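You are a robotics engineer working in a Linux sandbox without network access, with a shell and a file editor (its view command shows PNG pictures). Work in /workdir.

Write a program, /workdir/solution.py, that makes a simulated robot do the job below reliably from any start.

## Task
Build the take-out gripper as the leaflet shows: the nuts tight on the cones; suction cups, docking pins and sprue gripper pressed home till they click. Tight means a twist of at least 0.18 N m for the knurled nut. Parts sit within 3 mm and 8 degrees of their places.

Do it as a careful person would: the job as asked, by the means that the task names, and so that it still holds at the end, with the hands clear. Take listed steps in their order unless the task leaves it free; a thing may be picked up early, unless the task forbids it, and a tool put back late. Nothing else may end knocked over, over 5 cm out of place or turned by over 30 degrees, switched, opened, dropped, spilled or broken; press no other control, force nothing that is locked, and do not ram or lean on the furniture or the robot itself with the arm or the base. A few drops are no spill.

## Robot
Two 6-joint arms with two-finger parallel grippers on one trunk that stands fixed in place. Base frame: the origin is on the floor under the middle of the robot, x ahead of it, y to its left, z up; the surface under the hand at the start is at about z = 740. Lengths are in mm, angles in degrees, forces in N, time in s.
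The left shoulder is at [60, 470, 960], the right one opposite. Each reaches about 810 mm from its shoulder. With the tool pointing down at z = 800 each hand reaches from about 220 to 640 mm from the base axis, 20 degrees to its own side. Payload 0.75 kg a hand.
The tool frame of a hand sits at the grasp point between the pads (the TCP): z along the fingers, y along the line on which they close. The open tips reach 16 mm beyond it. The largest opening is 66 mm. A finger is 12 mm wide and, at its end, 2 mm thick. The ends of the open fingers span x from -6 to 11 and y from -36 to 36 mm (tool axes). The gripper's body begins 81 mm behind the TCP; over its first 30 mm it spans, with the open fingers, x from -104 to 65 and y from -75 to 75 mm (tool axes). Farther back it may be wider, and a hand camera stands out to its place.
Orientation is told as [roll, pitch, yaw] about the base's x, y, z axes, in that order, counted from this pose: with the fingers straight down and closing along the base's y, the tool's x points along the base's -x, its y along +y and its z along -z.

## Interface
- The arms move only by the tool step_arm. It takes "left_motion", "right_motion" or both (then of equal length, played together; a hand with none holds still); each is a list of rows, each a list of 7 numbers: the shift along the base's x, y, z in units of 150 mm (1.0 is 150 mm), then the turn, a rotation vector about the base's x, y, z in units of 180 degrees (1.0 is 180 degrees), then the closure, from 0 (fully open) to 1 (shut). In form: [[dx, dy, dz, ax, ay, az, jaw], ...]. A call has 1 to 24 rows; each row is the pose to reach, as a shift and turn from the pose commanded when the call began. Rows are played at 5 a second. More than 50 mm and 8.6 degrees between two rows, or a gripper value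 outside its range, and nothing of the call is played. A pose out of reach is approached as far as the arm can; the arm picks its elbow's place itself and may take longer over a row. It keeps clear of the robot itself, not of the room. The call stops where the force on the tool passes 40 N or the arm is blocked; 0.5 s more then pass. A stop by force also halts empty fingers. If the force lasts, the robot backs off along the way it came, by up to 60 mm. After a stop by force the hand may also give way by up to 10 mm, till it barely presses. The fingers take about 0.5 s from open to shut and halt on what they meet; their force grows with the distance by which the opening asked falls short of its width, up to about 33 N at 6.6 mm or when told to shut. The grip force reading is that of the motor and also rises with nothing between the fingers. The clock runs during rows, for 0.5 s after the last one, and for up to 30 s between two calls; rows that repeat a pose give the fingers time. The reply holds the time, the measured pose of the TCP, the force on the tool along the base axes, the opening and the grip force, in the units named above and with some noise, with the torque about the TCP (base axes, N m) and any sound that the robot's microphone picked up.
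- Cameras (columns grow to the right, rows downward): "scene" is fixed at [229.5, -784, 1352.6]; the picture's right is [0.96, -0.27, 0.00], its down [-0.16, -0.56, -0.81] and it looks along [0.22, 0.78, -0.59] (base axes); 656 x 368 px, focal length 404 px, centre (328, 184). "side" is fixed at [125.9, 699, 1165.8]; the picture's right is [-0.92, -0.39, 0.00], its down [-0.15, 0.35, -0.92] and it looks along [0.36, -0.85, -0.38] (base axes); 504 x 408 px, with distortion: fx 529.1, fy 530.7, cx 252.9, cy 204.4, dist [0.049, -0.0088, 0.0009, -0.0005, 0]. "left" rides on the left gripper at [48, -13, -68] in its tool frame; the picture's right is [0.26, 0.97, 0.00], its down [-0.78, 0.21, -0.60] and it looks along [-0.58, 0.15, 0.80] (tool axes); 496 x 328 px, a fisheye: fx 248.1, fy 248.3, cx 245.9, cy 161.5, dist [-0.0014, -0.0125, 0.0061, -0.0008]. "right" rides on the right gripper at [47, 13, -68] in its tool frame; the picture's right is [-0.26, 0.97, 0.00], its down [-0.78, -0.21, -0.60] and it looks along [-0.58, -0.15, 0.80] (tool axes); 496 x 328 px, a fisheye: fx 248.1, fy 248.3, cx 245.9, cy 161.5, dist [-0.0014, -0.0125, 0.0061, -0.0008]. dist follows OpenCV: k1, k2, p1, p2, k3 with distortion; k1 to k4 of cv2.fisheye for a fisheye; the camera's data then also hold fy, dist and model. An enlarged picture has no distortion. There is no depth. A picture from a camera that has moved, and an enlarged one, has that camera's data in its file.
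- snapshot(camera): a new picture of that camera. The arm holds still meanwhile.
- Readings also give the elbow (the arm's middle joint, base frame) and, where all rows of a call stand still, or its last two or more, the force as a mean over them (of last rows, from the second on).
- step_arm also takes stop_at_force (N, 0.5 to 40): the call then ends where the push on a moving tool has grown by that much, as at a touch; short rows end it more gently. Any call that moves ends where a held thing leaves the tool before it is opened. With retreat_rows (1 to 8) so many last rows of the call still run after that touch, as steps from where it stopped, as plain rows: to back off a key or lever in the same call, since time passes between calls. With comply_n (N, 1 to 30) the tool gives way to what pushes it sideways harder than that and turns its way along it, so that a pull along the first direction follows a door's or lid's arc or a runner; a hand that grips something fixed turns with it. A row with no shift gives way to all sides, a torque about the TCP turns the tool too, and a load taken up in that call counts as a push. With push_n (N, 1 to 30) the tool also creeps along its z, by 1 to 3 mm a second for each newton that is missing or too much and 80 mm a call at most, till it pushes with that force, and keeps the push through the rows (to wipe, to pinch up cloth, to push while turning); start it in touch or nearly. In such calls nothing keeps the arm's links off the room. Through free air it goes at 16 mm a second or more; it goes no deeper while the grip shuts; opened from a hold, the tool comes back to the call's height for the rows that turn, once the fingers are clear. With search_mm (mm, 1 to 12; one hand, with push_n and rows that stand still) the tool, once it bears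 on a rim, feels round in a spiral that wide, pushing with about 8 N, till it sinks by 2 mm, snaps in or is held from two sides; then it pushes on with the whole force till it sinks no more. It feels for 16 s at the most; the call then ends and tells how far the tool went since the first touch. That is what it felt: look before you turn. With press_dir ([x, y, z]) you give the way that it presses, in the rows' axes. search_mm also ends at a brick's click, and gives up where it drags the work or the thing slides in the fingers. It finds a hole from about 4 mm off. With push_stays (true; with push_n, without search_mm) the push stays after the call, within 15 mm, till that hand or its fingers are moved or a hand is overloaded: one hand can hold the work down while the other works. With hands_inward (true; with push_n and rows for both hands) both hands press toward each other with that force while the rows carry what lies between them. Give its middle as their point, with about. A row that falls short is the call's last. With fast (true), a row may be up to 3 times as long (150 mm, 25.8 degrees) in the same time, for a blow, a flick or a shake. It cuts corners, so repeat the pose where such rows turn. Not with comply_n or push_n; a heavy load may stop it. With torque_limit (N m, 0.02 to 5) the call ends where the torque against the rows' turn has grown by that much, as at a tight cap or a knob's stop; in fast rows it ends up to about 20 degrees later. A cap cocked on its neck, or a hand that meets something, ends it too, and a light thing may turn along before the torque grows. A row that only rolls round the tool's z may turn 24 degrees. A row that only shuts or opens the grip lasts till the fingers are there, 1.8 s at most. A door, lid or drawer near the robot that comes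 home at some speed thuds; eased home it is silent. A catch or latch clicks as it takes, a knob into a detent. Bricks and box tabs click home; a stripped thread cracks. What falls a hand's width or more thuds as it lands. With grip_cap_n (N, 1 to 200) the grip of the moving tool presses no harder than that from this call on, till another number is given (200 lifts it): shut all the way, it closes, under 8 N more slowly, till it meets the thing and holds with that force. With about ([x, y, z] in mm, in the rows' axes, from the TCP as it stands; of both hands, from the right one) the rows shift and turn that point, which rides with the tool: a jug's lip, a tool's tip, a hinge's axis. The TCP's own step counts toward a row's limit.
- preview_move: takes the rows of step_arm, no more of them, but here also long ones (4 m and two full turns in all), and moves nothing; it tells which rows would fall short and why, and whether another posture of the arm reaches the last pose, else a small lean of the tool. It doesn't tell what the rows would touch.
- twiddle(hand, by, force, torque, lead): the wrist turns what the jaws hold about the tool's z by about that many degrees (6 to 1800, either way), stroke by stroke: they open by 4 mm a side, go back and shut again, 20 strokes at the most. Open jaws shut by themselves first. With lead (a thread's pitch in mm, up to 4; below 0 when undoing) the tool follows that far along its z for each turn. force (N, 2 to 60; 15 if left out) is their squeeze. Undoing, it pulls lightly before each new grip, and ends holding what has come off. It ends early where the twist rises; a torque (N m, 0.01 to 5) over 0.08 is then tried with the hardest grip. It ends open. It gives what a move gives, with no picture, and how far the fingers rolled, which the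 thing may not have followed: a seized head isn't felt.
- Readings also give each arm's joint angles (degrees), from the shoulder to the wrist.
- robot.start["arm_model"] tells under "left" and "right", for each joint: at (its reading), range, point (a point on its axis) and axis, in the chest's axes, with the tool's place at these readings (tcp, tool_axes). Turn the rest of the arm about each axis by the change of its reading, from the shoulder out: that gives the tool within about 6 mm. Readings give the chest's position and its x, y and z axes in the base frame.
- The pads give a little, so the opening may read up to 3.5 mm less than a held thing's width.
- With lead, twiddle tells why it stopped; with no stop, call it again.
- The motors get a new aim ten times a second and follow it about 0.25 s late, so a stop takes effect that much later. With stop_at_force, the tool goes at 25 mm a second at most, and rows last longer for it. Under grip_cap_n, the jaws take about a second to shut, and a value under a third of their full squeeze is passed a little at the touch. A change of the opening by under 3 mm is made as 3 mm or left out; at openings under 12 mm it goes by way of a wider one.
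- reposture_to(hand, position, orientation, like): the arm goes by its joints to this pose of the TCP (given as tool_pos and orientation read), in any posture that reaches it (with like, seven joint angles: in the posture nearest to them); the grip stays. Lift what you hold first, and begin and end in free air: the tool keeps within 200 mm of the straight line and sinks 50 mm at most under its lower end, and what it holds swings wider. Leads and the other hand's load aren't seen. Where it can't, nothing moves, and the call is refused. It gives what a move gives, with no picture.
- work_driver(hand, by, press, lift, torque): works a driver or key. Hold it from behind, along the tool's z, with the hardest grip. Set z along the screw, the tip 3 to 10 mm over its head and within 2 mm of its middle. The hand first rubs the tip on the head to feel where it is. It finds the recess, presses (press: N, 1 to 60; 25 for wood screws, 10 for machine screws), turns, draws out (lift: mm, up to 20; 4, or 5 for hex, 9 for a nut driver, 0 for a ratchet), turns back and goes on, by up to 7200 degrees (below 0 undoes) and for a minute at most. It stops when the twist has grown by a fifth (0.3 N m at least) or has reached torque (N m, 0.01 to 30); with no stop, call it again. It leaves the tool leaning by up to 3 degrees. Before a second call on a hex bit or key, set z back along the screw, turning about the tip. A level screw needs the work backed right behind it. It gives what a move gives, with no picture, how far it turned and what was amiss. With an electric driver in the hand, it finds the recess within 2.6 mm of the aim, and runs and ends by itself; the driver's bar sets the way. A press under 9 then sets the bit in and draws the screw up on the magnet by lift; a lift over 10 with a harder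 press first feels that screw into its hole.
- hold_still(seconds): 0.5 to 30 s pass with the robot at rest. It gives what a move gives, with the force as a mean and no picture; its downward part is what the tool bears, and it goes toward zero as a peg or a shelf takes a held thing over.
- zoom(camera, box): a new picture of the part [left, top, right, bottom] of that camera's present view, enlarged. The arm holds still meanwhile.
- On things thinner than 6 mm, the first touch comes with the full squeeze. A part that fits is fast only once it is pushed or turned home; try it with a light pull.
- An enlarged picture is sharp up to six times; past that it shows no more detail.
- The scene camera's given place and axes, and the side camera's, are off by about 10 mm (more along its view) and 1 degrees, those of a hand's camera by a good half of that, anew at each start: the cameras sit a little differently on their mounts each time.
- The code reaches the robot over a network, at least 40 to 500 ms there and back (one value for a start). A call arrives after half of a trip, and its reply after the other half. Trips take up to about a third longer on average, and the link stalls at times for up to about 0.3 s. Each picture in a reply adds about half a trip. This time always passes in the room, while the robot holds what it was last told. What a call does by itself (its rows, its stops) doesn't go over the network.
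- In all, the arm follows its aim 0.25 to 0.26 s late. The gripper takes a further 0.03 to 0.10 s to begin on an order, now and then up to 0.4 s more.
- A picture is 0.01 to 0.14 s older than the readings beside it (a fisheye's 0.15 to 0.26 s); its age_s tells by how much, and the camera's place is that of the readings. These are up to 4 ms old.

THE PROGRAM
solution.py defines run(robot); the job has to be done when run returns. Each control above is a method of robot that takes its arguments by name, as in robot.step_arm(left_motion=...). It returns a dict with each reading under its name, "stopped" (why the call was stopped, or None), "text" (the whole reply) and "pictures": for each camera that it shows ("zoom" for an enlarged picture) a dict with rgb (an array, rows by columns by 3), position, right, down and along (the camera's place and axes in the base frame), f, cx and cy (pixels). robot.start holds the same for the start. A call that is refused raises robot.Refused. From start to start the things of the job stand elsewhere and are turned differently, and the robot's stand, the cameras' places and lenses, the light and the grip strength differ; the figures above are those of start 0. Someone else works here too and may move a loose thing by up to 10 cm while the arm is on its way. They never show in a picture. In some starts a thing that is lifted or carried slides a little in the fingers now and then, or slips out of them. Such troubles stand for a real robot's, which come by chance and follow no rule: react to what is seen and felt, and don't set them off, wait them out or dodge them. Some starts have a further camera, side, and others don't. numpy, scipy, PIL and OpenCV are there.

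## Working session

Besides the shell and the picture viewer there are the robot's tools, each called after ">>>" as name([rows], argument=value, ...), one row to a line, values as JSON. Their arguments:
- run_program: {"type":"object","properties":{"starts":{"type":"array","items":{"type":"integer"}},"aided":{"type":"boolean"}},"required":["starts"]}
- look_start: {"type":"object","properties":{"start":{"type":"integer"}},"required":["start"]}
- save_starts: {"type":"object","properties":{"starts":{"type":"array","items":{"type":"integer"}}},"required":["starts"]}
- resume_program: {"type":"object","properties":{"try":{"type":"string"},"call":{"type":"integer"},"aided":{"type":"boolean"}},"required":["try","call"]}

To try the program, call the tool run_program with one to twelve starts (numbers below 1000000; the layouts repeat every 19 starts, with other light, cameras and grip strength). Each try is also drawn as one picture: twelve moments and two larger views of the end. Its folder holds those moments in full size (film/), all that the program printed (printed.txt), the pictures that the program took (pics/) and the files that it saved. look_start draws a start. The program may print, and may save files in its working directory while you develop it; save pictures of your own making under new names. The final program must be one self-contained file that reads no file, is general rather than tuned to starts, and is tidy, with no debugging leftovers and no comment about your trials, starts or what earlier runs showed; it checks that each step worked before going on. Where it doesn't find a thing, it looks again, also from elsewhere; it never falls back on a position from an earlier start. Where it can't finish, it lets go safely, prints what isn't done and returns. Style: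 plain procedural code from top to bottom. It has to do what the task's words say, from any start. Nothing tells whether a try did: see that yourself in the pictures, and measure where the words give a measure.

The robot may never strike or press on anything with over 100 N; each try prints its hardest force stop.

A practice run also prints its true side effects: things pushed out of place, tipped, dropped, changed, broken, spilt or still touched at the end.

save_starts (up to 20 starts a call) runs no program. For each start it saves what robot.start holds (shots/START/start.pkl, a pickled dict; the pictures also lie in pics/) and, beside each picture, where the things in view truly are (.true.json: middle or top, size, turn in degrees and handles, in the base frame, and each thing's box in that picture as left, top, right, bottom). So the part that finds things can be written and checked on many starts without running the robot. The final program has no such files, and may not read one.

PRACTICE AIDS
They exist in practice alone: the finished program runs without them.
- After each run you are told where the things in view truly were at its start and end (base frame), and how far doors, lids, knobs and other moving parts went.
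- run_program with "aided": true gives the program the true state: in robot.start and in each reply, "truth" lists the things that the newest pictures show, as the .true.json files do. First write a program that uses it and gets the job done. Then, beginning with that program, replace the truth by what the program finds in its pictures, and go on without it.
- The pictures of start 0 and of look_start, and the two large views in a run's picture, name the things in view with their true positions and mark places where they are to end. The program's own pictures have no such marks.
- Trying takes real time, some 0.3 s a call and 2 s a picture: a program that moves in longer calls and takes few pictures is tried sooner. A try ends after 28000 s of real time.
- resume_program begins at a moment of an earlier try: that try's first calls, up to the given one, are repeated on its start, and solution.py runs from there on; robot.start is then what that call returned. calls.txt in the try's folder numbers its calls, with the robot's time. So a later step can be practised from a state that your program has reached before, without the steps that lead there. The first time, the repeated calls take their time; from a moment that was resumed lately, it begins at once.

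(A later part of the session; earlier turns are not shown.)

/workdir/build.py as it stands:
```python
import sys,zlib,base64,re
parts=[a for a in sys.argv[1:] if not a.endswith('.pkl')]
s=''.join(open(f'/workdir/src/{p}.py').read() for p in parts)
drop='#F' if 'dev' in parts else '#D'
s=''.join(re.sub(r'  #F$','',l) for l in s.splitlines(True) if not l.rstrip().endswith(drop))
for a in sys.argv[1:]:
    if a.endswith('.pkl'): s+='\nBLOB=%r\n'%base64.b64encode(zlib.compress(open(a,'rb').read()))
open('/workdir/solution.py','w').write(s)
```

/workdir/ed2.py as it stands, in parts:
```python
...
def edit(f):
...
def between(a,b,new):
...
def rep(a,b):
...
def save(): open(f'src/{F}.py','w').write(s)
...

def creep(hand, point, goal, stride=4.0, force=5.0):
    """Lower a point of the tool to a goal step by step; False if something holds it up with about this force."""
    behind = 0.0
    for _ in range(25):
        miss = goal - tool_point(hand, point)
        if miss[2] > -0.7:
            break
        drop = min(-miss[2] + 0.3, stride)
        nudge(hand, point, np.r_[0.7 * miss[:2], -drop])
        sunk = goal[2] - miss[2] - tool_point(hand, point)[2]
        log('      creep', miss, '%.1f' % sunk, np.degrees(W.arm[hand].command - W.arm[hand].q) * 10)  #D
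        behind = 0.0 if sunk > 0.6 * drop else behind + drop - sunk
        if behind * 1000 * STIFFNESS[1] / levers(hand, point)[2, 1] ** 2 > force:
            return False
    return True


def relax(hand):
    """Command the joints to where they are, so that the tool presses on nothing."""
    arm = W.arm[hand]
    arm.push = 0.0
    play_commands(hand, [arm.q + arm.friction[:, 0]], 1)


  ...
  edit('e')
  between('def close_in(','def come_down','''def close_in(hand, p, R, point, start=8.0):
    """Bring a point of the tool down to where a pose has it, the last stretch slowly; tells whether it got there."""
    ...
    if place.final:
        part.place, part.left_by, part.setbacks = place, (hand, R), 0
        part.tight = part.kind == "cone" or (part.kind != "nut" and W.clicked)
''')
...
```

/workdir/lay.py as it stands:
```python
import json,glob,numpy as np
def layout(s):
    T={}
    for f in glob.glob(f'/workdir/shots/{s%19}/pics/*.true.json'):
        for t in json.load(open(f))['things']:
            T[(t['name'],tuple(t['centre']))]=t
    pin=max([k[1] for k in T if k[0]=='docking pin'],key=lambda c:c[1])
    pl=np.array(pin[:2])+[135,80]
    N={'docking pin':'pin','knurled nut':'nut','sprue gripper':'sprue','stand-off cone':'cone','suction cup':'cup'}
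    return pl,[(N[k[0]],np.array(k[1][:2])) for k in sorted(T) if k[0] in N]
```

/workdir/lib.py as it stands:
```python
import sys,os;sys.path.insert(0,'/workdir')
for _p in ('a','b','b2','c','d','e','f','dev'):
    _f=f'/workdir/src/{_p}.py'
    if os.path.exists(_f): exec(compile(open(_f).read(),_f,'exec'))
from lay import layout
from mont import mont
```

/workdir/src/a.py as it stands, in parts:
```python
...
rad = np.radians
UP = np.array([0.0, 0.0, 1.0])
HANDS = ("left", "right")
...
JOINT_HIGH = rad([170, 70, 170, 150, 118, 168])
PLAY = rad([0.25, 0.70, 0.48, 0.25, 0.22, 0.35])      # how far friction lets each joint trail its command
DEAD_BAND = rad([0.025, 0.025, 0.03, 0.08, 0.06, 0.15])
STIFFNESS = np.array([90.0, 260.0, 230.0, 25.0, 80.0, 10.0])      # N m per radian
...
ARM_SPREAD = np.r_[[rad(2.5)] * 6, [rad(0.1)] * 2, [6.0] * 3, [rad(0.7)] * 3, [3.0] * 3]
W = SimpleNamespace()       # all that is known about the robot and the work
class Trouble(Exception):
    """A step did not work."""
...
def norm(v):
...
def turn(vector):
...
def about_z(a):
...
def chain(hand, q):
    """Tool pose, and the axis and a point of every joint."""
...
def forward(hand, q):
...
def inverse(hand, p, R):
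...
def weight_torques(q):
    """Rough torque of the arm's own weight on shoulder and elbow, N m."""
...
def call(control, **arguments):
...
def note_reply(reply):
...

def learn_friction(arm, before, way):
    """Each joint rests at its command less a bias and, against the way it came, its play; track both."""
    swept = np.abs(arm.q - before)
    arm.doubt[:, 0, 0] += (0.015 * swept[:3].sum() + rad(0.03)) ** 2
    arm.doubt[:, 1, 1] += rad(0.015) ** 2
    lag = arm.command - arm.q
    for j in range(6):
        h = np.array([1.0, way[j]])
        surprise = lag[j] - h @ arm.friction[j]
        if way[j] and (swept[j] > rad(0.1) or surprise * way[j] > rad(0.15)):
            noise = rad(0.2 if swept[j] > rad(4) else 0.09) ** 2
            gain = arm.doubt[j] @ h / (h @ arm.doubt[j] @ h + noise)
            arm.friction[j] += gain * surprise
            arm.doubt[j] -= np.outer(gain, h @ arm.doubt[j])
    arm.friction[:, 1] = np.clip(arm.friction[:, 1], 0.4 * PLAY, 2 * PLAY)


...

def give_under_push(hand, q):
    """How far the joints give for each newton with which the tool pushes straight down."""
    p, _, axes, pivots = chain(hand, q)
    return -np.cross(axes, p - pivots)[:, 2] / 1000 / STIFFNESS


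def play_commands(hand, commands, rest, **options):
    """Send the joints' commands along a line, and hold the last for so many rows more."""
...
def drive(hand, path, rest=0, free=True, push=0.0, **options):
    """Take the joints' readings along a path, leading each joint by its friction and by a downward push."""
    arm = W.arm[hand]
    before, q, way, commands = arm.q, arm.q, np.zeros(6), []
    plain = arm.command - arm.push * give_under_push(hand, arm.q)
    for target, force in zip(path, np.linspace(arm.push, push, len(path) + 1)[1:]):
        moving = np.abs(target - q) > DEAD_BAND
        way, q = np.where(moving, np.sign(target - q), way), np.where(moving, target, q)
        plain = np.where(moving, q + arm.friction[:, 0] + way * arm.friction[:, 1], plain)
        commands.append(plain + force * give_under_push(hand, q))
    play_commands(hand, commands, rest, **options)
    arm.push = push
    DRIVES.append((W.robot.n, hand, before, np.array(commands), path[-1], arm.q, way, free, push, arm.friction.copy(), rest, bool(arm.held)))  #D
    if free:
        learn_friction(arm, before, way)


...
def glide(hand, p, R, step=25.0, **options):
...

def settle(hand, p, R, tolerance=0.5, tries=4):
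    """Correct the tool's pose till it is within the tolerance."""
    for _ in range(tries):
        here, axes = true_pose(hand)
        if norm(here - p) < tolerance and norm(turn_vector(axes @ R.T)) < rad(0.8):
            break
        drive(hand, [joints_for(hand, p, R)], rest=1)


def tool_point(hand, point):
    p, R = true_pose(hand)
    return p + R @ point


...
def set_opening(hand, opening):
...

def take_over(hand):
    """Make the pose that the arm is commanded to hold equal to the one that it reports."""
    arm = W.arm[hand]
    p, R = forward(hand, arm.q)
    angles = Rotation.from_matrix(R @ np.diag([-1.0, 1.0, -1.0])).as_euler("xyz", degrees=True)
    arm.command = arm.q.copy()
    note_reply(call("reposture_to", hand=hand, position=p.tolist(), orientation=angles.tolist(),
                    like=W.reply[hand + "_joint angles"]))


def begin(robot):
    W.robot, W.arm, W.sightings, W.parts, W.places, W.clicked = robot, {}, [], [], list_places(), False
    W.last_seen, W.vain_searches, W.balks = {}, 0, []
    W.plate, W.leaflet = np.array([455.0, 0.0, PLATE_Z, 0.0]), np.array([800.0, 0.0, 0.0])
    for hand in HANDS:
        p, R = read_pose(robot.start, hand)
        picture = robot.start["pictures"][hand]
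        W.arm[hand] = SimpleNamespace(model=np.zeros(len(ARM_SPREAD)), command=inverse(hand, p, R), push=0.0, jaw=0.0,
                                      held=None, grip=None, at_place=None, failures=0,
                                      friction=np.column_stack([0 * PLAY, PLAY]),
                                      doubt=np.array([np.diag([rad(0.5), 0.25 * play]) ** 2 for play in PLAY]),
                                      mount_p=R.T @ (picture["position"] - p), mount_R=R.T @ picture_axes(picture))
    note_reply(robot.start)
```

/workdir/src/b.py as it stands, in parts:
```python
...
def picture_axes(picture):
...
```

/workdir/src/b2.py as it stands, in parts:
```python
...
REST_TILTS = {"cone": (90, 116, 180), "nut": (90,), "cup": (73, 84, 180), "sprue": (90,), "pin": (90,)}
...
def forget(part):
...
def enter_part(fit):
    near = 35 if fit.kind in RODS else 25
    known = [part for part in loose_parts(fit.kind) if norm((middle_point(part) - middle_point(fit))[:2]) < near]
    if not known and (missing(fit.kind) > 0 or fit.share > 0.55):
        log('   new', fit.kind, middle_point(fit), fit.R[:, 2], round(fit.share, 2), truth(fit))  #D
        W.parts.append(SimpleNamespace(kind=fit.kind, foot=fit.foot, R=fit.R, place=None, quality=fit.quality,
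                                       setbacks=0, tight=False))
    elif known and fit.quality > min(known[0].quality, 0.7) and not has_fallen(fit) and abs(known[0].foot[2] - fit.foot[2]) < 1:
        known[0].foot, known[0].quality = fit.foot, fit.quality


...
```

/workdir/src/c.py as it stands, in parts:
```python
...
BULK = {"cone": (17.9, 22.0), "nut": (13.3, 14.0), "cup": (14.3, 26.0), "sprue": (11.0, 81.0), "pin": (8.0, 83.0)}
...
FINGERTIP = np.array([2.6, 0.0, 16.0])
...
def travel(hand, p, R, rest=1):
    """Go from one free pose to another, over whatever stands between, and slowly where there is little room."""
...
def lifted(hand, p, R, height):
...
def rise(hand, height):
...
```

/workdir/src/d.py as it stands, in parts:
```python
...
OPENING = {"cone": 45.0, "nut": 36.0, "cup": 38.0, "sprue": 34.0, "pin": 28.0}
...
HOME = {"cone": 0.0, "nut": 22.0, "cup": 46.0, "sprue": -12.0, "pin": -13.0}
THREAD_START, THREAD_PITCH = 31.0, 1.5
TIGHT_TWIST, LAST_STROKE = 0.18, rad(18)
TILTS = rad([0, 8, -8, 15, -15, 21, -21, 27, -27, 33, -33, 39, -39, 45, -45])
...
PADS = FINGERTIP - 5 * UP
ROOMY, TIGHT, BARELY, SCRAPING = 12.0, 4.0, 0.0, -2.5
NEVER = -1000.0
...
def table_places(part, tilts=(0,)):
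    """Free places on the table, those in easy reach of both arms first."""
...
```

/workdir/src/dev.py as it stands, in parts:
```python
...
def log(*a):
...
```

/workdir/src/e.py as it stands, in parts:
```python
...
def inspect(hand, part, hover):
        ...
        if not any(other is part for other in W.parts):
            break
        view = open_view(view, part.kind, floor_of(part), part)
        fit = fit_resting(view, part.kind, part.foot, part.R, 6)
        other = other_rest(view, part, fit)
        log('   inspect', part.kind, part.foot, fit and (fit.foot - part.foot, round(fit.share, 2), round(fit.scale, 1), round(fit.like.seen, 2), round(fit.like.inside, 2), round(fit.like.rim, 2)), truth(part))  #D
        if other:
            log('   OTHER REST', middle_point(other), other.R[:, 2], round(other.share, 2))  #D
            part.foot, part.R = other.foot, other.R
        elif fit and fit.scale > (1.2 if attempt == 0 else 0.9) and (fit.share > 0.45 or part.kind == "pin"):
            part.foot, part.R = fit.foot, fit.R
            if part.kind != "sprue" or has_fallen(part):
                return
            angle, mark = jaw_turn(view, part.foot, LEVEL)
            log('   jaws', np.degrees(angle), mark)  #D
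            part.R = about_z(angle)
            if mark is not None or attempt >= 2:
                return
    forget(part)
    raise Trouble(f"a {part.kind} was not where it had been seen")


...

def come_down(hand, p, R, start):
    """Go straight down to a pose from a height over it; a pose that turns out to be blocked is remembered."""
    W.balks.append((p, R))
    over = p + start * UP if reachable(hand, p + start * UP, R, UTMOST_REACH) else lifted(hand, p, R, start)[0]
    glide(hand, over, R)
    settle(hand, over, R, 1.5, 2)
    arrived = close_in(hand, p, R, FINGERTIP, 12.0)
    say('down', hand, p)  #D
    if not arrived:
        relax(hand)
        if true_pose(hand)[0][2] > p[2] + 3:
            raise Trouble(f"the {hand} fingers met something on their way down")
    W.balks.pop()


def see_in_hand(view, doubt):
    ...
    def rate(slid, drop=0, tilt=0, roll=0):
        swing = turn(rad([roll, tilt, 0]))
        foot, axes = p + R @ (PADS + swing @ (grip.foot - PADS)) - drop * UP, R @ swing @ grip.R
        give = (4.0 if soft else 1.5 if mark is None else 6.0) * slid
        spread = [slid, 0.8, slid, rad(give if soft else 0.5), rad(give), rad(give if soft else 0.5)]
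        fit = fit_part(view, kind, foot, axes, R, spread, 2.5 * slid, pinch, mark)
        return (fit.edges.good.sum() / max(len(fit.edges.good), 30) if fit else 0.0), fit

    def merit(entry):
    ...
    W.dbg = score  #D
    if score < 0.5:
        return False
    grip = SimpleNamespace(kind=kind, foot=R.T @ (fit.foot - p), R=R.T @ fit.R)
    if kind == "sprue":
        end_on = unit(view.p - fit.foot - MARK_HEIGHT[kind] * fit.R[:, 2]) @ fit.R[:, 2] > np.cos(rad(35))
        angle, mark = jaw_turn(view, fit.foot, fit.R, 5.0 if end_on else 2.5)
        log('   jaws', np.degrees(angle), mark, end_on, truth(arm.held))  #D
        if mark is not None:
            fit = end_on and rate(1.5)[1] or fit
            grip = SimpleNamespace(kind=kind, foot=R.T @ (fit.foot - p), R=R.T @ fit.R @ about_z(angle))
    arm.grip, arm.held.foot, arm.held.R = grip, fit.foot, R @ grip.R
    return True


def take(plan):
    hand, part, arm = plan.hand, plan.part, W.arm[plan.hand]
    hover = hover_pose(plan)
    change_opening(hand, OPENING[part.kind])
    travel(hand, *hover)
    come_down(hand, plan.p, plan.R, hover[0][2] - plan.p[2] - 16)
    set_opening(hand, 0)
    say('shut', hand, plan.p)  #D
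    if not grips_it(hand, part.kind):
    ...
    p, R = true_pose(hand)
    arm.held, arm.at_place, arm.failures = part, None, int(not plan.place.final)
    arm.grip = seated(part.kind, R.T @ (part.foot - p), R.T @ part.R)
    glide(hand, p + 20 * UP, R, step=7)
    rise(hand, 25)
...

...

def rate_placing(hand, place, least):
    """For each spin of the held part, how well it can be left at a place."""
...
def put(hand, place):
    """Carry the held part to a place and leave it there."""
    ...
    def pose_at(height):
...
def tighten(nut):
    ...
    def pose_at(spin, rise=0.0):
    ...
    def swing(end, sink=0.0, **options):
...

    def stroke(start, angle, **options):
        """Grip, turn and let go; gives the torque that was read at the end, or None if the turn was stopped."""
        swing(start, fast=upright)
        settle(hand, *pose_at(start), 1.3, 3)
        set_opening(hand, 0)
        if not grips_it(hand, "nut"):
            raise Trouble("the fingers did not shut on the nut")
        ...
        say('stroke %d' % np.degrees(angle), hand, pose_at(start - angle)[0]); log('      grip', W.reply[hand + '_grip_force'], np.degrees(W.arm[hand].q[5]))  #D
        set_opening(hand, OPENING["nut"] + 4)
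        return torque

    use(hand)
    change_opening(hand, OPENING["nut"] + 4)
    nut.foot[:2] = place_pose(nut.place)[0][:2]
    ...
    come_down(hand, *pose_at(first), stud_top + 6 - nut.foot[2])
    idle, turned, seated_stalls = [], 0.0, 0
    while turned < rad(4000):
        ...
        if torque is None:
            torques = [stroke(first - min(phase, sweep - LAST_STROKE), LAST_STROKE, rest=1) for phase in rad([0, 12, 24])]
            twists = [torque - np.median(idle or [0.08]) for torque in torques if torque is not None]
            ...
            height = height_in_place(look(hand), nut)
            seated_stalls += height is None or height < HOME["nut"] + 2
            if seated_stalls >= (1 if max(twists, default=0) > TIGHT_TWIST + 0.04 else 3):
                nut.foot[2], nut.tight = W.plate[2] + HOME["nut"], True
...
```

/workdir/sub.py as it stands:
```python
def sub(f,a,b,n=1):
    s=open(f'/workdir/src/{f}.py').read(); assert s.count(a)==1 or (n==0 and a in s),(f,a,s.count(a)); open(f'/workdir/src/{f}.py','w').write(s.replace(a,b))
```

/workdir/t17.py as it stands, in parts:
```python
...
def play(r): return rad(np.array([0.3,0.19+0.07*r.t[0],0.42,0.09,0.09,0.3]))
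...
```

```bash
cd /workdir; cat src/f.py src/dev.py; cat t18.py
```

```text
# ---------------------------------------------------------------- the job

STEPS = {"cone": "cone(s) to set on the studs", "nut": "nut(s) to tighten", "sprue": "sprue gripper to press home",
         "cup": "suction cup(s) to press home", "pin": "docking pin(s) to press home"}


def advance(kind):
    """Make one move toward having the parts of a kind mounted."""
    if missing(kind) > 0 and not (W.vain_searches and loose_parts(kind)):
        search([kind])
    if not loose_parts(kind):
        raise Trouble(f"no loose {kind} was found")
    plan, (part, place) = plan_move(pair_up(kind))
    part.setbacks += 1
    for _ in range(3):
        log('plan', kind, part.foot, part.R[:, 2], place.point, plan.hand, 'score %.1f' % plan.score, 'shift', plan.shift, 'z', plan.R[:, 2], plan.shift is None and (plan.place.point, plan.place.R[:, 2]))  #D
        hand, hover = plan.hand, hover_pose(plan)
        use(hand)
        change_opening(hand, OPENING[kind])
        inspect(hand, part, hover)
        plan = plan_move([(part, place)])[0]
        if plan.hand == hand and norm(hover_pose(plan)[0] - hover[0]) < 40:
            break
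    use(plan.hand)
    if plan.shift is not None:
        slide(plan)
    else:
        take(plan)
        put(plan.hand, plan.place)
    part.setbacks = max(part.setbacks - 1, 0)


def put_away(hand):
    """Find a place for a part that is still in the hand: the more often it has failed, the plainer the place."""
    arm, part = W.arm[hand], W.arm[hand].held
    arm.failures += 1 if grips_it(hand, part.kind) else 3
    places = open_places(part.kind) * (arm.failures < 2) + standing_places(part) * (arm.failures < 3)
    places += table_places(part)[:40] + table_places(part, REST_TILTS[part.kind])[:120]
    for place in places:
        if rate_placing(hand, place, TIGHT).max() > NEVER:
            return put(hand, place)
    raise Trouble(f"no place was found for the {part.kind} in the hand")


def recover():
    """After trouble: draw back, and find a place for what is in a hand or write it off."""
    for hand in HANDS:
        arm = W.arm[hand]
        if arm.held:
            set_opening(hand, 0)
            place, arm.at_place = arm.at_place, None
            if place and (arm.gap < 6 or foot_height(hand) < ENTRY[place.kind] - 4.5):
                let_go(hand, place)
            elif arm.gap < 6:
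                log('LOST', arm.held.kind, arm.held.foot, arm.gap)  #D
                forget(arm.held)
                arm.held = None
        elif arm.gap > FULL_OPENING * (1 - arm.jaw) + 3:
            set_opening(hand, arm.gap + 10)
        if true_pose(hand)[0][2] < 900:
            rise(hand, 40)
        if arm.held:
            put_away(hand)


def persist(work, done, patience):
    """Repeat a piece of work till it is done, putting up with so many setbacks."""
    setback, before = False, None
    for _ in range(50):
        try:
            if setback:
                recover()
            setback = False
            if done():
                return
            before = W.reply
            work()
        except Trouble as trouble:
            log('TROUBLE', trouble)  #D
            patience, setback = patience - (5 if W.reply is before else 1), True
            if patience < 0 or W.vain_searches >= 4:
                raise
    raise Trouble("the work made no headway")


def slack_parts(kind):
    return [part for part in W.parts if part.kind == kind and part.place and not part.tight]


def work_on(kind):
    if not slack_parts(kind):
        advance(kind)
    elif kind == "nut":
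        tighten(slack_parts(kind)[0])
    else:
        press_on_top(slack_parts(kind)[0])


def undone(kind):
    return len(open_places(kind)) + len(slack_parts(kind))


def withdraw(hand):
    """Leave whatever the hand holds on the table, and go clear of the work."""
    W.arm[hand].failures = 3
    try:
        persist(lambda: put_away(hand) if W.arm[hand].held else park(hand), lambda: parked(hand) and not W.arm[hand].held, 3)
    except Trouble as trouble:
        print(f"The {hand} hand could not be withdrawn: {trouble}.")


def run(robot):
    robot = Spy(robot)  #D
    begin(robot)
    keep_cams(robot)  #D
    try:
        if 'BLOB' in globals(): restore(robot, BLOB); W.balks = []  #D
        else:  #D
          for hand in HANDS: take_over(hand)  #D
        for hand in HANDS:  #F
            take_over(hand)  #F
        persist(survey, lambda: W.parts, 2)
        checkpoint('survey')  #D
        for kind in STEPS:
            if ONLY and kind not in ONLY: continue  #D
            W.vain_searches = 0
            persist(lambda: work_on(kind), lambda: not undone(kind), 12)
            checkpoint(kind)  #D
    except Trouble as trouble:
        print(f"Stopped: {trouble}.")
    except Exception: log(format_exc()); print('CRASH', format_exc()[-300:])  #D
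    dump()  #D
    W.vain_searches = 0
    for hand in sorted(HANDS, key=lambda hand: not W.arm[hand].held):
        withdraw(hand)
    left = [f"{undone(kind)} {name}" for kind, name in STEPS.items() if undone(kind)]
    print("Not done: " + ", ".join(left) + "." if left else "The take-out gripper is built.")

# ---- development only
import pickle, time, sys
from traceback import format_exc
np.set_printoptions(precision=1, suppress=True, linewidth=250)
LOG = []
LOGFILE = []
class Spy:
    def __init__(s, robot):
        s.robot, s.start, s.Refused, s.n, s.truth = robot, robot.start, robot.Refused, 0, robot.start.get('truth')
        s.txt = open('texts.txt', 'w'); LOGFILE.append(open('log.txt', 'w'))
    def __getattr__(s, name):
        def call(**kw):
            r = getattr(s.robot, name)(**kw); s.n += 1
            if r.get('truth') is not None: s.truth = r['truth']
            if name == 'zoom' and kw['camera'] in HANDS:
                pic = dict(r['pictures']['zoom']); pic['rgb'] = cv2.imencode('.jpg', pic['rgb'], [1, 95])[1]
                LOG.append(dict(n=s.n, hand=kw['camera'], picture=pic, truth=r.get('truth'), state=pickle.dumps({k: v for k, v in state().items() if k != 'sightings'})))
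            short = {k: (v if 'motion' not in k else (len(v), np.round(v[-1], 3).tolist())) for k, v in kw.items()}
            lines = [l for l in r['text'].split('\n') if not l.startswith(('left_', 'right_', 'chest', 'time_s', 'left joints', 'right joints'))]
            s.txt.write(f"{s.n} t={r.get('time_s')} {name} {short} stopped={r.get('stopped')} gap={r.get('left_finger_gap')},{r.get('right_finger_gap')} | {' / '.join(lines)[:400]}\n"); s.txt.flush()
            heard = [l for l in lines if l.startswith('heard') or 'out of reach' in l]
            if heard or r.get('stopped'): log('   !!', heard, r.get('stopped'))
            return r
        return call
def log(*a):
    if LOGFILE: print(f"{W.robot.n:4d} {W.reply.get('time_s', 0):6.0f}", ' '.join(str(x) for x in a).replace('np.float64', '').replace('np.int64', '').replace('array', '').replace('np.float32', ''), file=LOGFILE[0], flush=True)
def state(): return {k: v for k, v in vars(W).items() if k not in ('robot', 'reply')}
def checkpoint(name):
    pickle.dump((W.robot.n, state()), open(f'cp_{name}.pkl', 'wb')); log('CHECKPOINT', name)
def restore(robot, blob):
    import base64, zlib
    n, st = pickle.loads(zlib.decompress(base64.b64decode(blob))); vars(W).update(st); W.robot = robot; robot.n = n; W.reply = robot.start
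DRIVES = []
def dump(): pickle.dump(LOG, open('log.pkl', 'wb')); pickle.dump(DRIVES, open('drives.pkl', 'wb'))
def say(tag, hand, goal=None):
    p, R = true_pose(hand)
    log('  ', tag, 'err', None if goal is None else p - goal, 'F', np.array(W.reply[hand + '_contact_force']), 'Tz', W.reply[hand + '_ft_torque'][2], 'gap', W.arm[hand].gap)
def truth(part):
    T = [t for t in (W.robot.truth or []) if part.kind in t['name']]
    if not T: return ''
    t = min(T, key=lambda t: norm(np.array(t['centre'][:2]) - middle_point(part)[:2])); return 'TRUE', t['centre'], t['yaw'], t['tilt']
def shot(X, half=60):
    cam = 'side' if 'side' in W.cams else 'scene'; p = W.cams[cam]
    d = np.array(X) + 15 * UP - p['position']; z = d @ p['along']
    u, v = p['cx'] + p['f'] * d @ p['right'] / z, p['cy'] + p['f'] * d @ p['down'] / z; w = half * p['f'] / z
    H, Wd = p['shape']
    if SHOTS and 0 < u < Wd and 0 < v < H: W.robot.zoom(camera=cam, box=[float(x) for x in (max(0, u - w), max(0, v - w), min(Wd, u + w), min(H, v + w))]); log('   shot', cam)
SHOTS = True
def keep_cams(robot):
    W.cams = {k: dict({a: b for a, b in p.items() if a != 'rgb'}, shape=p['rgb'].shape[:2]) for k, p in robot.start['pictures'].items()}
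def drawfit(view, edges, k=1, im=None):
    if im is None: im = cv2.resize(view.rgb[..., ::-1].astype(np.uint8), None, fx=k, fy=k, interpolation=cv2.INTER_CUBIC)
    for uv, i in zip(edges.uv, edges.good): cv2.circle(im, tuple(((uv + .5) * k - .5).round().astype(int)), 1, (0, 255, 0) if i else (255, 0, 255), -1)
    return im
DROPS = {}
def DROP(hand, hover):
    kind = W.arm[hand].held.kind
    if DROPS.get(kind, 0) <= 0 or getattr(W.arm[hand].held, 'dropped', 0) or abs(W.arm[hand].grip.R[2, 2]) < 0.75: return False
    if not hasattr(W, 'drops'): W.drops = dict(DROPS)
    if W.drops[kind] <= 0: return False
    W.drops[kind] -= 1
    rng = np.random.default_rng(int(W.reply['time_s']))
    p, R = true_pose(hand); u = rng.uniform(0.0, 0.6); goal = p + (hover[0] - p) * u; goal[2] = max(p[2], hover[0][2])
    goal = within_reach(hand, goal, R)
    for t in (25, -25, 15, -15, 0):
        R2 = R @ about_y(rad(t)); g2 = within_reach(hand, goal + 10 * UP, R2)
        if reachable(hand, g2, R2) and clearance(placed(moving_points(hand), g2, R2), [W.arm[hand].held]) > 10:
            R = R2; travel(hand, g2, R); break
    log('DROP', kind, W.arm[hand].held.foot)
    order_opening(hand, 50); glide(hand, true_pose(hand)[0] + 30 * np.r_[unit((hover[0] - p)[:2]), 0.2], R, step=8, rest=3)
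    forget(W.arm[hand].held); W.arm[hand].held = None
    return True
ONLY = ()
from t17 import *
def kal2(cart=1,qc=0.1,qa=0.03,qj=0.01,rc=0.7,ra=0.15,rj=0.12,p0=0.2,pj=0.1,pc=0.5,tool=1,gate=1):
  def f(run):
    x=np.zeros(18); P=np.diag(np.r_[[pc*cart]*3,[rad(0.1)*cart]*3,[rad(pj)]*6,[p0]*6]**2)
    for r in run:
        Ji=r.Ji.copy()
        if tool: Ji[:,3:]=Ji[:,3:]@forward(r.h,r.c)[1]
        H=np.hstack([Ji,np.eye(6),np.diag(r.way*np.maximum(play(r),rad(0.2)))]); base=sag(r)+r.way*play(r)
        pred=base+H@x
        yield pred
        P=P+np.diag(np.r_[[qc*cart]*3,[rad(qa)*cart]*3,[rad(qj)]*6,[0.005]*6]**2)
        m=(r.way!=0)&(r.sw>rad(0.1))
        if not m.any(): continue
        Rn=(r.Ji@np.diag(np.r_[[rc]*3,[rad(ra)]*3]**2)@r.Ji.T+np.eye(6)*rad(rj)**2)[np.ix_(m,m)]
        e=(r.lag-pred)[m]; Sg=H[m]@P@H[m].T+Rn
        if gate: Sg=Sg+Rn*max(0,e@np.linalg.solve(Sg,e)/(3*m.sum())-1)
        K=P@H[m].T@np.linalg.inv(Sg); x=x+K@e; P=P-K@H[m]@P
    X.append(x)
  return f
X=[]
for kw in (dict(),dict(tool=0),dict(cart=0),dict(cart=0,qj=0.03),dict(cart=0,qj=0.02,pj=0.2),dict(pj=0,qj=0),dict(pj=0,qj=0,p0=0.4),dict(gate=0),dict(pc=1.5)):
    X.clear(); f=kal2(**kw); score(str(kw),lambda run:list(f(run))); 
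    if not kw: print(np.array(X).mean(0)*np.r_[1,1,1,[57.3]*9,[1]*6],'\n',np.array(X).std(0)*np.r_[1,1,1,[57.3]*9,[1]*6])
```

```bash
cd /workdir; cat t17.py; cat off.py; cat sim2.py; cat t12.py; ls runs | tail -30
```

```text
from off import *
rows=pickle.load(open('rows.pkl','rb')); np.set_printoptions(precision=2)
def score(name,f):
    E=[];ST=[]
    for run in rows:
        for r,pred in zip(run,f(run)):
            m=(r.way!=0)&(r.sw>rad(0.1))
            if r.z<900 and m.any(): E.append(r.J[:3]@((r.lag-pred)*m)); ST.append(r.st)
    E=np.array(E); ST=np.array(ST); d=np.linalg.norm(E,axis=1); xy=np.linalg.norm(E[:,:2],axis=1)
    print(f'{name:40s} all',np.percentile(d,[50,90,99]),'xy',np.percentile(xy,[50,90,99]),'z',np.percentile(abs(E[:,2]),[50,90,99]),'far',np.percentile(d[ST>575],[50,90,99]), 'mean %.3f'%d.mean())
def current(run):
    arm=SimpleNamespace(friction=np.column_stack([0*PLAY,PLAY]),doubt=np.array([np.diag([rad(0.5),0.25*p])**2 for p in PLAY]))
    for r in run:
        yield arm.friction[:,0]+r.way*arm.friction[:,1]
        arm.q,arm.command=r.q,r.c; learn_friction(arm,r.before,r.way)
def sag(r): return rad(np.array([0,-0.13*r.t[0],0.08-0.16*r.t[1],0,0,0]))
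def play(r): return rad(np.array([0.3,0.19+0.07*r.t[0],0.42,0.09,0.09,0.3]))
def ff(run):
    for r in run: yield sag(r)+r.way*play(r)
def kal(qc=0.3,qa=0.05,qj=0.01,rc=0.7,ra=0.15,rj=0.08,p0=0.2,pj=0.1,qs=0.0,ps=0.02):
  def f(run):
    x=np.zeros(20); P=np.diag(np.r_[[0.5]*3,[rad(0.1)]*3,[rad(pj)]*6,[p0]*6,[ps]*2]**2)
    for r in run:
        Hs=np.zeros((6,2)); Hs[1,0],Hs[2,1]=rad(r.t)
        H=np.hstack([r.Ji,np.eye(6),np.diag(r.way*np.maximum(play(r),rad(0.2))),Hs]); base=sag(r)+r.way*play(r)
        pred=base+H@x
        yield pred
        k=1+qs*r.sw[:3].sum()
        P=P+k*np.diag(np.r_[[qc]*3,[rad(qa)]*3,[rad(qj)]*6,[0.005]*6,0,0]**2)
        m=(r.way!=0)&(r.sw>rad(0.1))
        if not m.any(): continue
        Rn=(r.Ji@np.diag(np.r_[[rc]*3,[rad(ra)]*3]**2)@r.Ji.T+np.eye(6)*rad(rj)**2)[np.ix_(m,m)]
        e=(r.lag-pred)[m]; Sg=H[m]@P@H[m].T+Rn
        Sg=Sg+Rn*max(0,e@np.linalg.solve(Sg,e)/(3*m.sum())-1)
        K=P@H[m].T@np.linalg.inv(Sg); x=x+K@e; P=P-K@H[m]@P
  return f
if __name__=='__main__':
  score('current',current); score('ff',ff); score('kal',kal())
  for k,vs in dict(qc=(0,0.1,0.6),qa=(0,0.02,0.1),qj=(0,0.03),rc=(0.3,1.5),ra=(0.05,0.3),rj=(0.04,0.16),p0=(0.05,0.5),qs=(3,),ps=(0.,0.05)).items():
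    for v in vs: score(f'{k}={v}',kal(**{k:v}))
exec(open('/workdir/lib.py').read())
import glob,json
def load(run): return pickle.load(open(f'/workdir/runs/{run}/log.pkl','rb'))
def view_of(L,n):
    e=next(e for e in L if e['n']>=n); vars(W).update(pickle.loads(e['state'])); W.sightings=[]; W.truth=e["truth"]; W.robot=SimpleNamespace(truth=e["truth"],n=e["n"])
    v=make_view(e['hand'],dict(e['picture'],rgb=cv2.imdecode(e['picture']['rgb'],1))); v.n=e['n']; return v
def bgr(v,g=1.): return (255*(v.rgb[...,::-1]/255.)**g).astype(np.uint8).copy()
exec(open('/workdir/sim0.py').read().split("if __name__")[0])
def job(s):
    setup2(s); out=[]; t0=time.time()
    for p in W.parts: p.setbacks=0
    for kind in STEPS:
      out.append('\n    '+kind)
      while open_places(kind):
        try: m,(a,b)=plan_move(pair_up(kind))
        except Trouble:
            a=loose_parts(kind)[0]; out.append(f'FAIL {(a.foot-W.plate[:3])[:2].round()}'); a.place=open_places(kind)[0]; a.foot,a.R=place_pose(a.place); continue
        R=m.R; rel=(a.foot-W.plate[:3])[:2].round()
        if m.shift is not None:
            out.append(f'[slide {rel} {m.hand[0]} room {m.room:.1f} by {m.shift[:2].round()}]'); a.foot=a.foot+m.shift; continue
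        r=clearance(placed(hand_points(OPENING[kind]),m.p,m.R),[a],FINGER_ENDS)
        if m.place.final: a.place=m.place
        out.append(('' if m.place.final else 'relay')+f'({m.hand[0]} r{min(r,20):.0f} t{-np.degrees(np.arcsin(R[2,0])):.0f} s{m.score:.0f}'+(f' {rel})' if r<6 else ')'))
        a.foot,a.R=place_pose(m.place)
    return ' '.join([str(s),str(W.plate[:2]),'%.0fs'%(time.time()-t0)]+out)
if __name__=='__main__':
    from multiprocessing import Pool
    with Pool(2) as P:
        for l in P.map(job,[int(a) for a in sys.argv[1:]] or range(19),1): print(l)
import re,glob
for f in sorted(glob.glob('runs/02[23]_*/log.txt')):
    cur=None; out=[]
    for l in open(f):
        m=re.search(r'tighten (\w+) \[ *([-\d.]+)',l)
        if m: cur=[m.group(2)]; out.append(cur); last=None; stopped=False
        if cur is None: continue
        if 'torque grew' in l: stopped=True; cur.append('S')
        m=re.search(r"in place nut.*TRUE.*\], ([-\d.]+), \d",l)
        if m:
            y=float(m.group(1))
            if stopped and last is not None and 'stroke 18' in prev: cur.append('%+d'%((y-last+180)%360-180))
            elif stopped and len(cur)>2 and last is not None: cur.append('(%+d)'%((y-last+180)%360-180))
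            last=y
        if ' stroke ' in l: prev=l
        m=re.search(r'twists (\[.*\])',l)
        if m: cur.append(m.group(1).replace(' ','')); stopped=True
        if 'plan ' in l or 'CHECK' in l: cur=None
    if out: print(f.split('/')[1],' | '.join(' '.join(c) for c in out))
020_start109
020_start110
020_start112
020_start95
020_start97
021_start16
022_start100
022_start102
022_start105
022_start106
022_start107
022_start108
022_start109
022_start110
022_start111
022_start112
022_start95
022_start97
023_start114
023_start115
023_start117
023_start118
023_start119
023_start120
023_start122
023_start123
023_start126
023_start130
023_start131
023_start132
```

```bash
cd /workdir; cat > ed14.py <<'EOF'
from ed2 import *
edit('a')
rep('''PLAY = rad([0.25, 0.70, 0.48, 0.25, 0.22, 0.35])      # how far friction lets each joint trail its command
''','''PLAY = rad([0.26, 0.18, 0.40, 0.09, 0.09, 0.28])      # how far friction lets each joint trail its command
PLAY_SPREAD = rad([0.05, 0.12, 0.08, 0.04, 0.04, 0.06])
''')
between('def learn_friction(','def give_under_push(','''def lead(arm, q, way):
    """By how much the commands must exceed these readings, against the arm's weight and, on its way, against friction."""
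    shoulder, elbow = weight_torques(q)
    sag = rad([0, -0.1 - 0.13 * shoulder, 0.08 - 0.16 * elbow, 0, 0, 0])
    return sag + way * (arm.play + rad([0, 0.065 * shoulder, 0, 0, 0, 0]))


def pose_variance(shift, angle):
    return np.diag([shift] * 3 + [rad(angle)] * 3) ** 2


def learn_friction(hand, before, way):
    """A Kalman filter for the pose that the arm is really commanded to and for each joint's play."""
    arm = W.arm[hand]
    arm.doubt[:6, :6] += pose_variance(0.1, 0.03)
    moved = (way != 0) & (np.abs(arm.q - before) > rad(0.1))
    if not moved.any():
        return
    p, R, axes, pivots = chain(hand, arm.command)
    by_pose = np.linalg.inv(np.vstack([np.cross(axes, p - pivots).T, (axes @ R).T]))[moved]
    H = np.hstack([by_pose, np.diag(way)[moved]])
    surprise = (arm.command - arm.q - lead(arm, arm.q, way))[moved]
    noise = by_pose @ pose_variance(0.7, 0.15) @ by_pose.T + rad(0.12) ** 2 * np.eye(len(H))
    spread = H @ arm.doubt @ H.T + noise
    spread += noise * max(surprise @ np.linalg.solve(spread, surprise) / (3 * len(H)) - 1, 0)
    gain = arm.doubt @ H.T @ np.linalg.inv(spread)
    change = gain @ surprise
    arm.command = inverse(hand, p - change[:3], R @ turn(-change[3:6]))
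    arm.play = np.clip(arm.play + change[6:], 0, PLAY + 4 * PLAY_SPREAD)
    arm.doubt -= gain @ H @ arm.doubt


def assume_command(arm, command, shift, angle):
    """Take the arm's command to be this one, give or take so many mm and degrees."""
    arm.command, arm.push = command, 0.0
    arm.doubt[:6], arm.doubt[:, :6] = 0.0, 0.0
    arm.doubt[:6, :6] = pose_variance(shift, angle)


def resync(arm):
    """After a stop the commanded pose is roughly the measured one."""
    assume_command(arm, arm.q.copy(), 5.0, 1.0)


''')
rep('''        plain = np.where(moving, q + arm.friction[:, 0] + way * arm.friction[:, 1], plain)
''','''        plain = np.where(moving, q + lead(arm, q, way), plain)
''')
rep('arm.friction.copy(), rest','np.r_[arm.play, np.diag(arm.doubt)], rest')
rep('learn_friction(arm, before, way)\n\n\ndef straight','learn_friction(hand, before, way)\n\n\ndef straight')
between('def settle(','def tool_point(','')
rep('''def creep(hand, point, goal, stride=4.0, force=5.0):
    """Lower a point of the tool to a goal step by step; False if something holds it up with about this force."""
    behind = 0.0
''','''def take_up_slack(hand):
    """Bring the shoulder's command to where the joint is just about to sink."""
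    arm = W.arm[hand]
    slack = (arm.q + lead(arm, arm.q, 1) - arm.command)[1]
    if slack > rad(0.25):
        play_commands(hand, [arm.command + (0, slack - rad(0.1), 0, 0, 0, 0)], 0)


def creep(hand, point, goal, stride=4.0, force=5.0):
    """Lower a point of the tool to a goal step by step; False if something holds it up with about this force."""
    if tool_point(hand, point)[2] > goal[2] + 0.7:
        take_up_slack(hand)
    behind = -1.5
''')
rep('play_commands(hand, [arm.q + arm.friction[:, 0]], 1)','play_commands(hand, [arm.q + lead(arm, arm.q, 0)], 1)')
between('def take_over(','def begin(','''def take_over(hand):
    """Give the arm a known command, the one that holds it where it is."""
    arm = W.arm[hand]
    command = arm.q + lead(arm, arm.q, 0)
    p, R = forward(hand, command)
    angles = Rotation.from_matrix(R @ np.diag([-1.0, 1.0, -1.0])).as_euler("xyz", degrees=True)
    try:
        note_reply(call("reposture_to", hand=hand, position=p.tolist(), orientation=angles.tolist(),
                        like=W.reply[hand + "_joint angles"]))
    except Trouble as trouble:
        log('   TAKE OVER', trouble)  #D
        return
    if W.reply["stopped"]:
        resync(arm)
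    else:
        assume_command(arm, command, 0.5, 0.1)


''')
rep('''    except Trouble as trouble:
        log('   TAKE OVER', trouble)  #D
''','''    except Trouble:
        log('   TAKE OVER', format_exc()[-200:])  #D
''')
between('''        W.arm[hand] = SimpleNamespace(model''',None,'''        W.arm[hand] = SimpleNamespace(model=np.zeros(len(ARM_SPREAD)), jaw=0.0, held=None, grip=None, at_place=None,
                                      failures=0, play=PLAY, doubt=np.diag(np.r_[np.zeros(6), PLAY_SPREAD ** 2]),
                                      mount_p=R.T @ (picture["position"] - p), mount_R=R.T @ picture_axes(picture))
    note_reply(robot.start)
    for hand in HANDS:
        resync(W.arm[hand])
''')
save()

edit('e')
between('def close_in(','def come_down(','''def descend(hand, p, R, point, step):
    """Go to a pose; if a point of the tool ends beside its mark, come down to it once more."""
    glide(hand, p, R, step=step)
    log('      descend', tool_point(hand, point) - p - R @ point)  #D
    if norm((tool_point(hand, point) - p - R @ point)[:2]) > 3:
        glide(hand, p + 5 * UP, R)
        glide(hand, p, R, step=2)
        log('      again', tool_point(hand, point) - p - R @ point)  #D


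def close_in(hand, p, R, point, start=8.0):
    """Bring a point of the tool down to where a pose has it, the last stretch slowly; tells whether it got there."""
    descend(hand, p + start * UP, R, point, 6.0)
    return creep(hand, point, p + R @ point)


''')
rep('''    glide(hand, over, R)
    settle(hand, over, R, 1.5, 2)
''','''    descend(hand, over, R, FINGERTIP, 25.0)
''')
# sprue
rep('''            part.foot, part.R = other.foot, other.R
''','''            part.foot, part.R, part.turn_known = other.foot, other.R, False
''')
rep('''            part.foot, part.R = fit.foot, fit.R
            if part.kind != "sprue"''','''            part.foot, part.R, part.turn_known = fit.foot, fit.R, False
            if part.kind != "sprue"''')
rep('''            part.R = about_z(angle)
            if mark is not None or attempt >= 2:
''','''            part.R, part.turn_known = about_z(angle), mark is not None
            if part.turn_known or attempt >= 2:
''')
rep('''        if mark is not None:
            fit = end_on''','''        if mark is not None and (end_on or not arm.held.turn_known):
            fit = end_on''')
rep('''        return (fit.edges.good.sum() / max(len(fit.edges.good), 30) if fit else 0.0), fit
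''','''        if fit is None or not -4 < (p + R @ PADS - fit.foot) @ fit.R[:, 2] < BULK[kind][1] + 4:
            return 0.0, None
        return fit.edges.good.sum() / max(len(fit.edges.good), 30), fit
''')
rep('''    arm.held, arm.at_place, arm.failures = part, None, int(not plan.place.final)
''','''    arm.held, arm.taken_at, arm.at_place, arm.failures = part, (p, R), None, int(not plan.place.final)
''')
rep('''        part.place, part.left_by, part.setbacks = place, (hand, R), 0
''','''        part.place, part.left_by, part.setbacks, part.stalls = place, (hand, R), 0, 0
''')
rep('''def rate_placing(''','''def put_back(hand):
    """Leave the held part where it was taken up."""
    arm = W.arm[hand]
    part, (p, R) = arm.held, arm.taken_at
    travel(hand, *lifted(hand, p, R, 45))
    creep(hand, FINGERTIP, p + R @ FINGERTIP, force=2.5)
    relax(hand)
    arm.held = None
    forget(part)
    W.balks.append((p, R))
    set_opening(hand, OPENING[part.kind])
    rise(hand, 45)


def rate_placing(''')
# tighten
rep('''    def stroke(start, angle, **options):
        """Grip, turn and let go; gives the torque that was read at the end, or None if the turn was stopped."""
        swing(start, fast=upright)
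        settle(hand, *pose_at(start), 1.3, 3)
        set_opening(hand, 0)
''','''    def off_centre(spin):
        p, R = pose_at(spin)
        return norm(tool_point(hand, PADS) - p - R @ PADS)

    def stroke(start, angle, **options):
        """Grip, turn and let go; gives the torque that was read at the end, or None if the turn was stopped."""
        swing(start, fast=upright)
        log('      swung', tool_point(hand, PADS) - pose_at(start)[0] - pose_at(start)[1] @ PADS)  #D
        for tolerance in (2.0, 3.5):
            if off_centre(start) > tolerance:
                close_in(hand, *pose_at(start), PADS, 5.0)
                log('      centred', tool_point(hand, PADS) - pose_at(start)[0] - pose_at(start)[1] @ PADS)  #D
        if off_centre(start) > 3.5:
            raise Trouble("the fingers could not be centred on the nut")
        set_opening(hand, 0)
''')
rep('''        set_opening(hand, OPENING["nut"] + 4)
        return torque
''','''        set_opening(hand, OPENING["nut"] + 4)
        if torque is None:
            take_over(hand)
        return torque
''')
rep('idle, turned, seated_stalls = [], 0.0, 0','idle, turned, short = [], 0.0, min(sweep, rad(18 if upright else 28))')
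rep('''[stroke(first - min(phase, sweep - LAST_STROKE), LAST_STROKE, rest=1) for''','''[stroke(first - min(phase, sweep - short), short, rest=1) for''')
rep('''            seated_stalls += height is None or height < HOME["nut"] + 2
            if seated_stalls >= (1''','''            nut.stalls += height is None or height < HOME["nut"] + 2
            if nut.stalls >= (1''')
save()
edit('d')
rep('TIGHT_TWIST, LAST_STROKE = 0.18, rad(18)','TIGHT_TWIST = 0.18')
save()
edit('b2')
rep('''                                       setbacks=0, tight=False))''','''                                       setbacks=0, tight=False, turn_known=False))''')
save()
edit('f')
rep('''table_places(part)[:40] + table_places(part, REST_TILTS[part.kind])[:120]''','''table_places(part)[::5] + table_places(part, REST_TILTS[part.kind])[::7]''')
rep('''    for place in places:
        if rate_placing(hand, place, TIGHT).max() > NEVER:
            return put(hand, place)
    raise Trouble(f"no place was found for the {part.kind} in the hand")
''','''    for place in places * (arm.failures < 9):
        if rate_placing(hand, place, TIGHT).max() > NEVER:
            return put(hand, place)
    put_back(hand)
''')
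rep('''            rise(hand, 40)
        if arm.held:
''','''            rise(hand, 40)
        if arm.doubt[0, 0] > 1:
            take_over(hand)
        if arm.held:
''')
save()
edit('dev')
rep('''W.robot = robot; robot.n = n; W.reply = robot.start
''','''W.robot = robot; robot.n = n; W.reply = robot.start
    for part in W.parts: vars(part).setdefault('turn_known', False); vars(part).setdefault('stalls', 0)
    for hand in HANDS:
        arm = W.arm[hand]
        if not hasattr(arm, 'play'): arm.play, arm.doubt = PLAY, np.diag(np.r_[np.zeros(6), PLAY_SPREAD ** 2]); resync(arm); take_over(hand)
''')
save()
EOF
python3 ed14.py && python3 build.py a b b2 c d e dev f && python3 -c "import solution" && grep -n "friction\|settle" src/*.py | grep -v "^src/x"; cat lib.py
```

```text
src/a.py:23:PLAY = rad([0.26, 0.18, 0.40, 0.09, 0.09, 0.28])      # how far friction lets each joint trail its command
src/a.py:206:    """By how much the commands must exceed these readings, against the arm's weight and, on its way, against friction."""
src/a.py:216:def learn_friction(hand, before, way):
src/a.py:271:    """Take the joints' readings along a path, leading each joint by its friction and by a downward push."""
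src/a.py:284:        learn_friction(hand, before, way)
src/a.py:312:    """Turns of shoulder and wrist that shift a point of the tool; friction holds the other joints still."""
import sys,os;sys.path.insert(0,'/workdir')
for _p in ('a','b','b2','c','d','e','f','dev'):
    _f=f'/workdir/src/{_p}.py'
    if os.path.exists(_f): exec(compile(open(_f).read(),_f,'exec'))
from lay import layout
from mont import mont
```

```bash
cd /workdir; python3 - <<'EOF'
from ed2 import *
edit('f')
rep('''        if arm.doubt[0, 0] > 1:
            take_over(hand)
''','''        take_over(hand)
''')
save()
EOF
grep -H CHECKPOINT runs/023_start131/log.txt runs/023_start130/log.txt; python3 t12.py | tail -12; python3 build.py a b b2 c d e dev f runs/023_start131/cp_cone.pkl; sed -i 's/^ONLY = ()/ONLY = ("nut","sprue")/' solution.py
```

```text
runs/023_start131/log.txt:  46     92 CHECKPOINT survey
runs/023_start131/log.txt: 192    304 CHECKPOINT cone
runs/023_start131/log.txt: 731   1167 CHECKPOINT nut
runs/023_start131/log.txt: 792   1272 CHECKPOINT sprue
runs/023_start131/log.txt:1032   1608 CHECKPOINT cup
runs/023_start131/log.txt:1215   1870 CHECKPOINT pin
runs/023_start130/log.txt:  48     97 CHECKPOINT survey
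runs/023_start130/log.txt: 217    337 CHECKPOINT cone
runs/023_start130/log.txt: 906   1595 CHECKPOINT nut
runs/023_start130/log.txt: 958   1670 CHECKPOINT sprue
022_start95 -0. S [0.26,0.02,0.5] -11 | -0. S [-0.09,0.41,0.29] +0 | -0. S [0.37,0.13,0.39] -10 | -27. S [0.3,0.32,0.2] -12
022_start97 -0. S [0.08,0.22,0.4] -6 | -0. S [0.27,0.3,0.12] -8 | -0. S [0.29,0.25,-0.03] -23 | -0. S [0.35,0.11,0.04] -10
023_start115 -0. S [0.31,0.35,0.19] -11 | -0. S [0.13,0.24,0.24] -36 | -0. S [0.25,0.34,0.19] -14 | -0. S [0.13,0.26,0.31] -1
023_start117 -21. S [0.17,0.25,0.15] -8 | -21. S [0.22,0.1,0.44] -11 | -0. S [0.38,0.31,0.15] -17 | -33. S [0.45,0.19,-0.01] -13
023_start118 -0. S [0.05,0.26,0.33] -3 | -21. | -21. S [0.01,0.0,-0.08] -48 S (-55) [0.22,-0.04,0.31] -7 | -0. S [0.02,0.35,0.35] -6 | -0. S [0.26,0.32,0.12] -15
023_start119 -0. S [0.23,0.19,0.08] -1 | -0. S [0.24,0.17,0.05] -15 | -27. S [0.24,0.24,0.04] -8 | -15. S [0.4,0.2,-0.05] -8
023_start120 -0. S [0.2,-0.27,0.44] -6 | -0. S [0.28,0.16,0.17] +0 | -0. S [0.12,0.3,0.04] -4 | -0. S [0.37,0.3,0.08] -6
023_start122 -0. S [0.12,0.24,0.32] -1 | -0. S [0.25,0.35,0.0] -3 | -0. S [0.14,0.31,0.18] +0 | -15. S [0.52,0.24,0.02] -8
023_start126 -0. S [0.16,0.08,0.27] -2 | -0. S [0.12,0.28,0.05] -4 | -0. S [0.11,0.32,0.24] -4 | -15. S [0.0,0.29,0.26] -11
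023_start130 -0. S [0.18,0.32,0.17] -1 | -27. [0.27,0.45,0.22] -13 | -21. | -21. S [0.28,0.42,0.19] -12 | -39. S [0.17,0.2,0.04] -8 S (+0) [0.25,0.28,0.07] -1
023_start131 -0. S [0.2,0.23,0.06] -1 | -0. S [0.23,0.38,0.05] -7 | -0. S [0.39,0.19,0.09] -7 | -0. S [0.03,0.39,0.21] -4
023_start132 -0. S [0.32,0.19,-0.03] -5 | -21. S [-0.06,0.25,0.22] -8 | -21. S [0.06,0.36,0.19] -10 | -39. | -39. | -39. S [0.14,0.06,0.04] -3 S (+0) | -39. [0.15,0.1,0.01] -15 | -39. S [-0.11,0.42,0.05] +0
```

```bash
cd /workdir; grep -H CHECKPOINT runs/023_start132/log.txt; python3 build.py a b b2 c d e dev f runs/023_start132/cp_cone.pkl; sed -i 's/^ONLY = ()/ONLY = ("nut","sprue")/' solution.py
```

```text
runs/023_start132/log.txt:  48    108 CHECKPOINT survey
runs/023_start132/log.txt: 196    346 CHECKPOINT cone
runs/023_start132/log.txt:1045   1909 CHECKPOINT nut
runs/023_start132/log.txt:1087   1974 CHECKPOINT sprue
runs/023_start132/log.txt:1398   2456 CHECKPOINT cup
runs/023_start132/log.txt:1516   2639 CHECKPOINT pin
```

>>> resume_program(try="023_start132", call=196, aided=true)

```text
start 132: the program crashed; ended at 347 s after 0 calls; force stops 0; side effects: none; picture: runs/024_start132/film.png
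truly, at the start (base frame, mm): stand-off cone middle [342.0, 87.0, 751.0], turned 31.0 degrees; stand-off cone middle [422.0, 37.0, 751.0], turned 107.0 degrees; stand-off cone middle [399.0, 184.0, 751.0], turned -103.0 degrees; stand-off cone middle [560.0, 195.0, 751.0], turned -160.0 degrees; knurled nut middle [422.0, 260.0, 747.0], turned -2.0 degrees; suction cup middle [598.0, -246.0, 753.0], turned 121.0 degrees; knurled nut middle [399.0, 407.0, 747.0], turned -130.0 degrees; suction cup middle [454.0, -196.0, 753.0], turned -36.0 degrees; knurled nut middle [494.0, 228.0, 747.0], turned 122.0 degrees; suction cup middle [527.0, -315.0, 753.0], turned 64.0 degrees; knurled nut middle [495.0, 289.0, 747.0], turned 99.0 degrees; suction cup middle [550.0, -140.0, 753.0], turned -56.0 degrees; docking pin middle [370.0, -40.0, 786.0], turned -90.0 degrees; docking pin middle [370.0, -100.0, 786.0], turned -90.0 degrees; sprue gripper middle [502.0, -175.0, 780.0], turned -8.0 degrees
truly, at the end (base frame, mm): stand-off cone middle [547.0, -3.0, 801.0], turned 52.0 degrees; stand-off cone middle [463.0, -3.0, 801.0], turned 58.0 degrees; stand-off cone middle [463.0, 83.0, 801.0], turned -113.0 degrees; stand-off cone middle [547.0, 84.0, 801.0], turned -130.0 degrees; knurled nut middle [422.0, 260.0, 747.0], turned -2.0 degrees; suction cup middle [598.0, -246.0, 753.0], turned 121.0 degrees; knurled nut middle [399.0, 407.0, 747.0], turned -130.0 degrees; suction cup middle [454.0, -196.0, 753.0], turned -36.0 degrees; knurled nut middle [494.0, 228.0, 747.0], turned 122.0 degrees; suction cup middle [527.0, -315.0, 753.0], turned 64.0 degrees; knurled nut middle [495.0, 289.0, 747.0], turned 99.0 degrees; suction cup middle [550.0, -140.0, 753.0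], turned -56.0 degrees; docking pin middle [370.0, -40.0, 786.0], turned -90.0 degrees; docking pin middle [370.0, -100.0, 786.0], turned -90.0 degrees; sprue gripper middle [502.0, -175.0, 780.0], turned -8.0 degrees; leaflet middle [740.0, 139.0, 873.0], turned -101.0 degrees
Traceback (most recent call last):
  File "solution.py", line 2338, in run
    begin(robot)
    ~~~~~^^^^^^^
  File "solution.py", line 412, in begin
    picture = robot.start["pictures"][hand]
              ~~~~~~~~~~~~~~~~~~~~~~~^^^^^^
KeyError: 'left'
```

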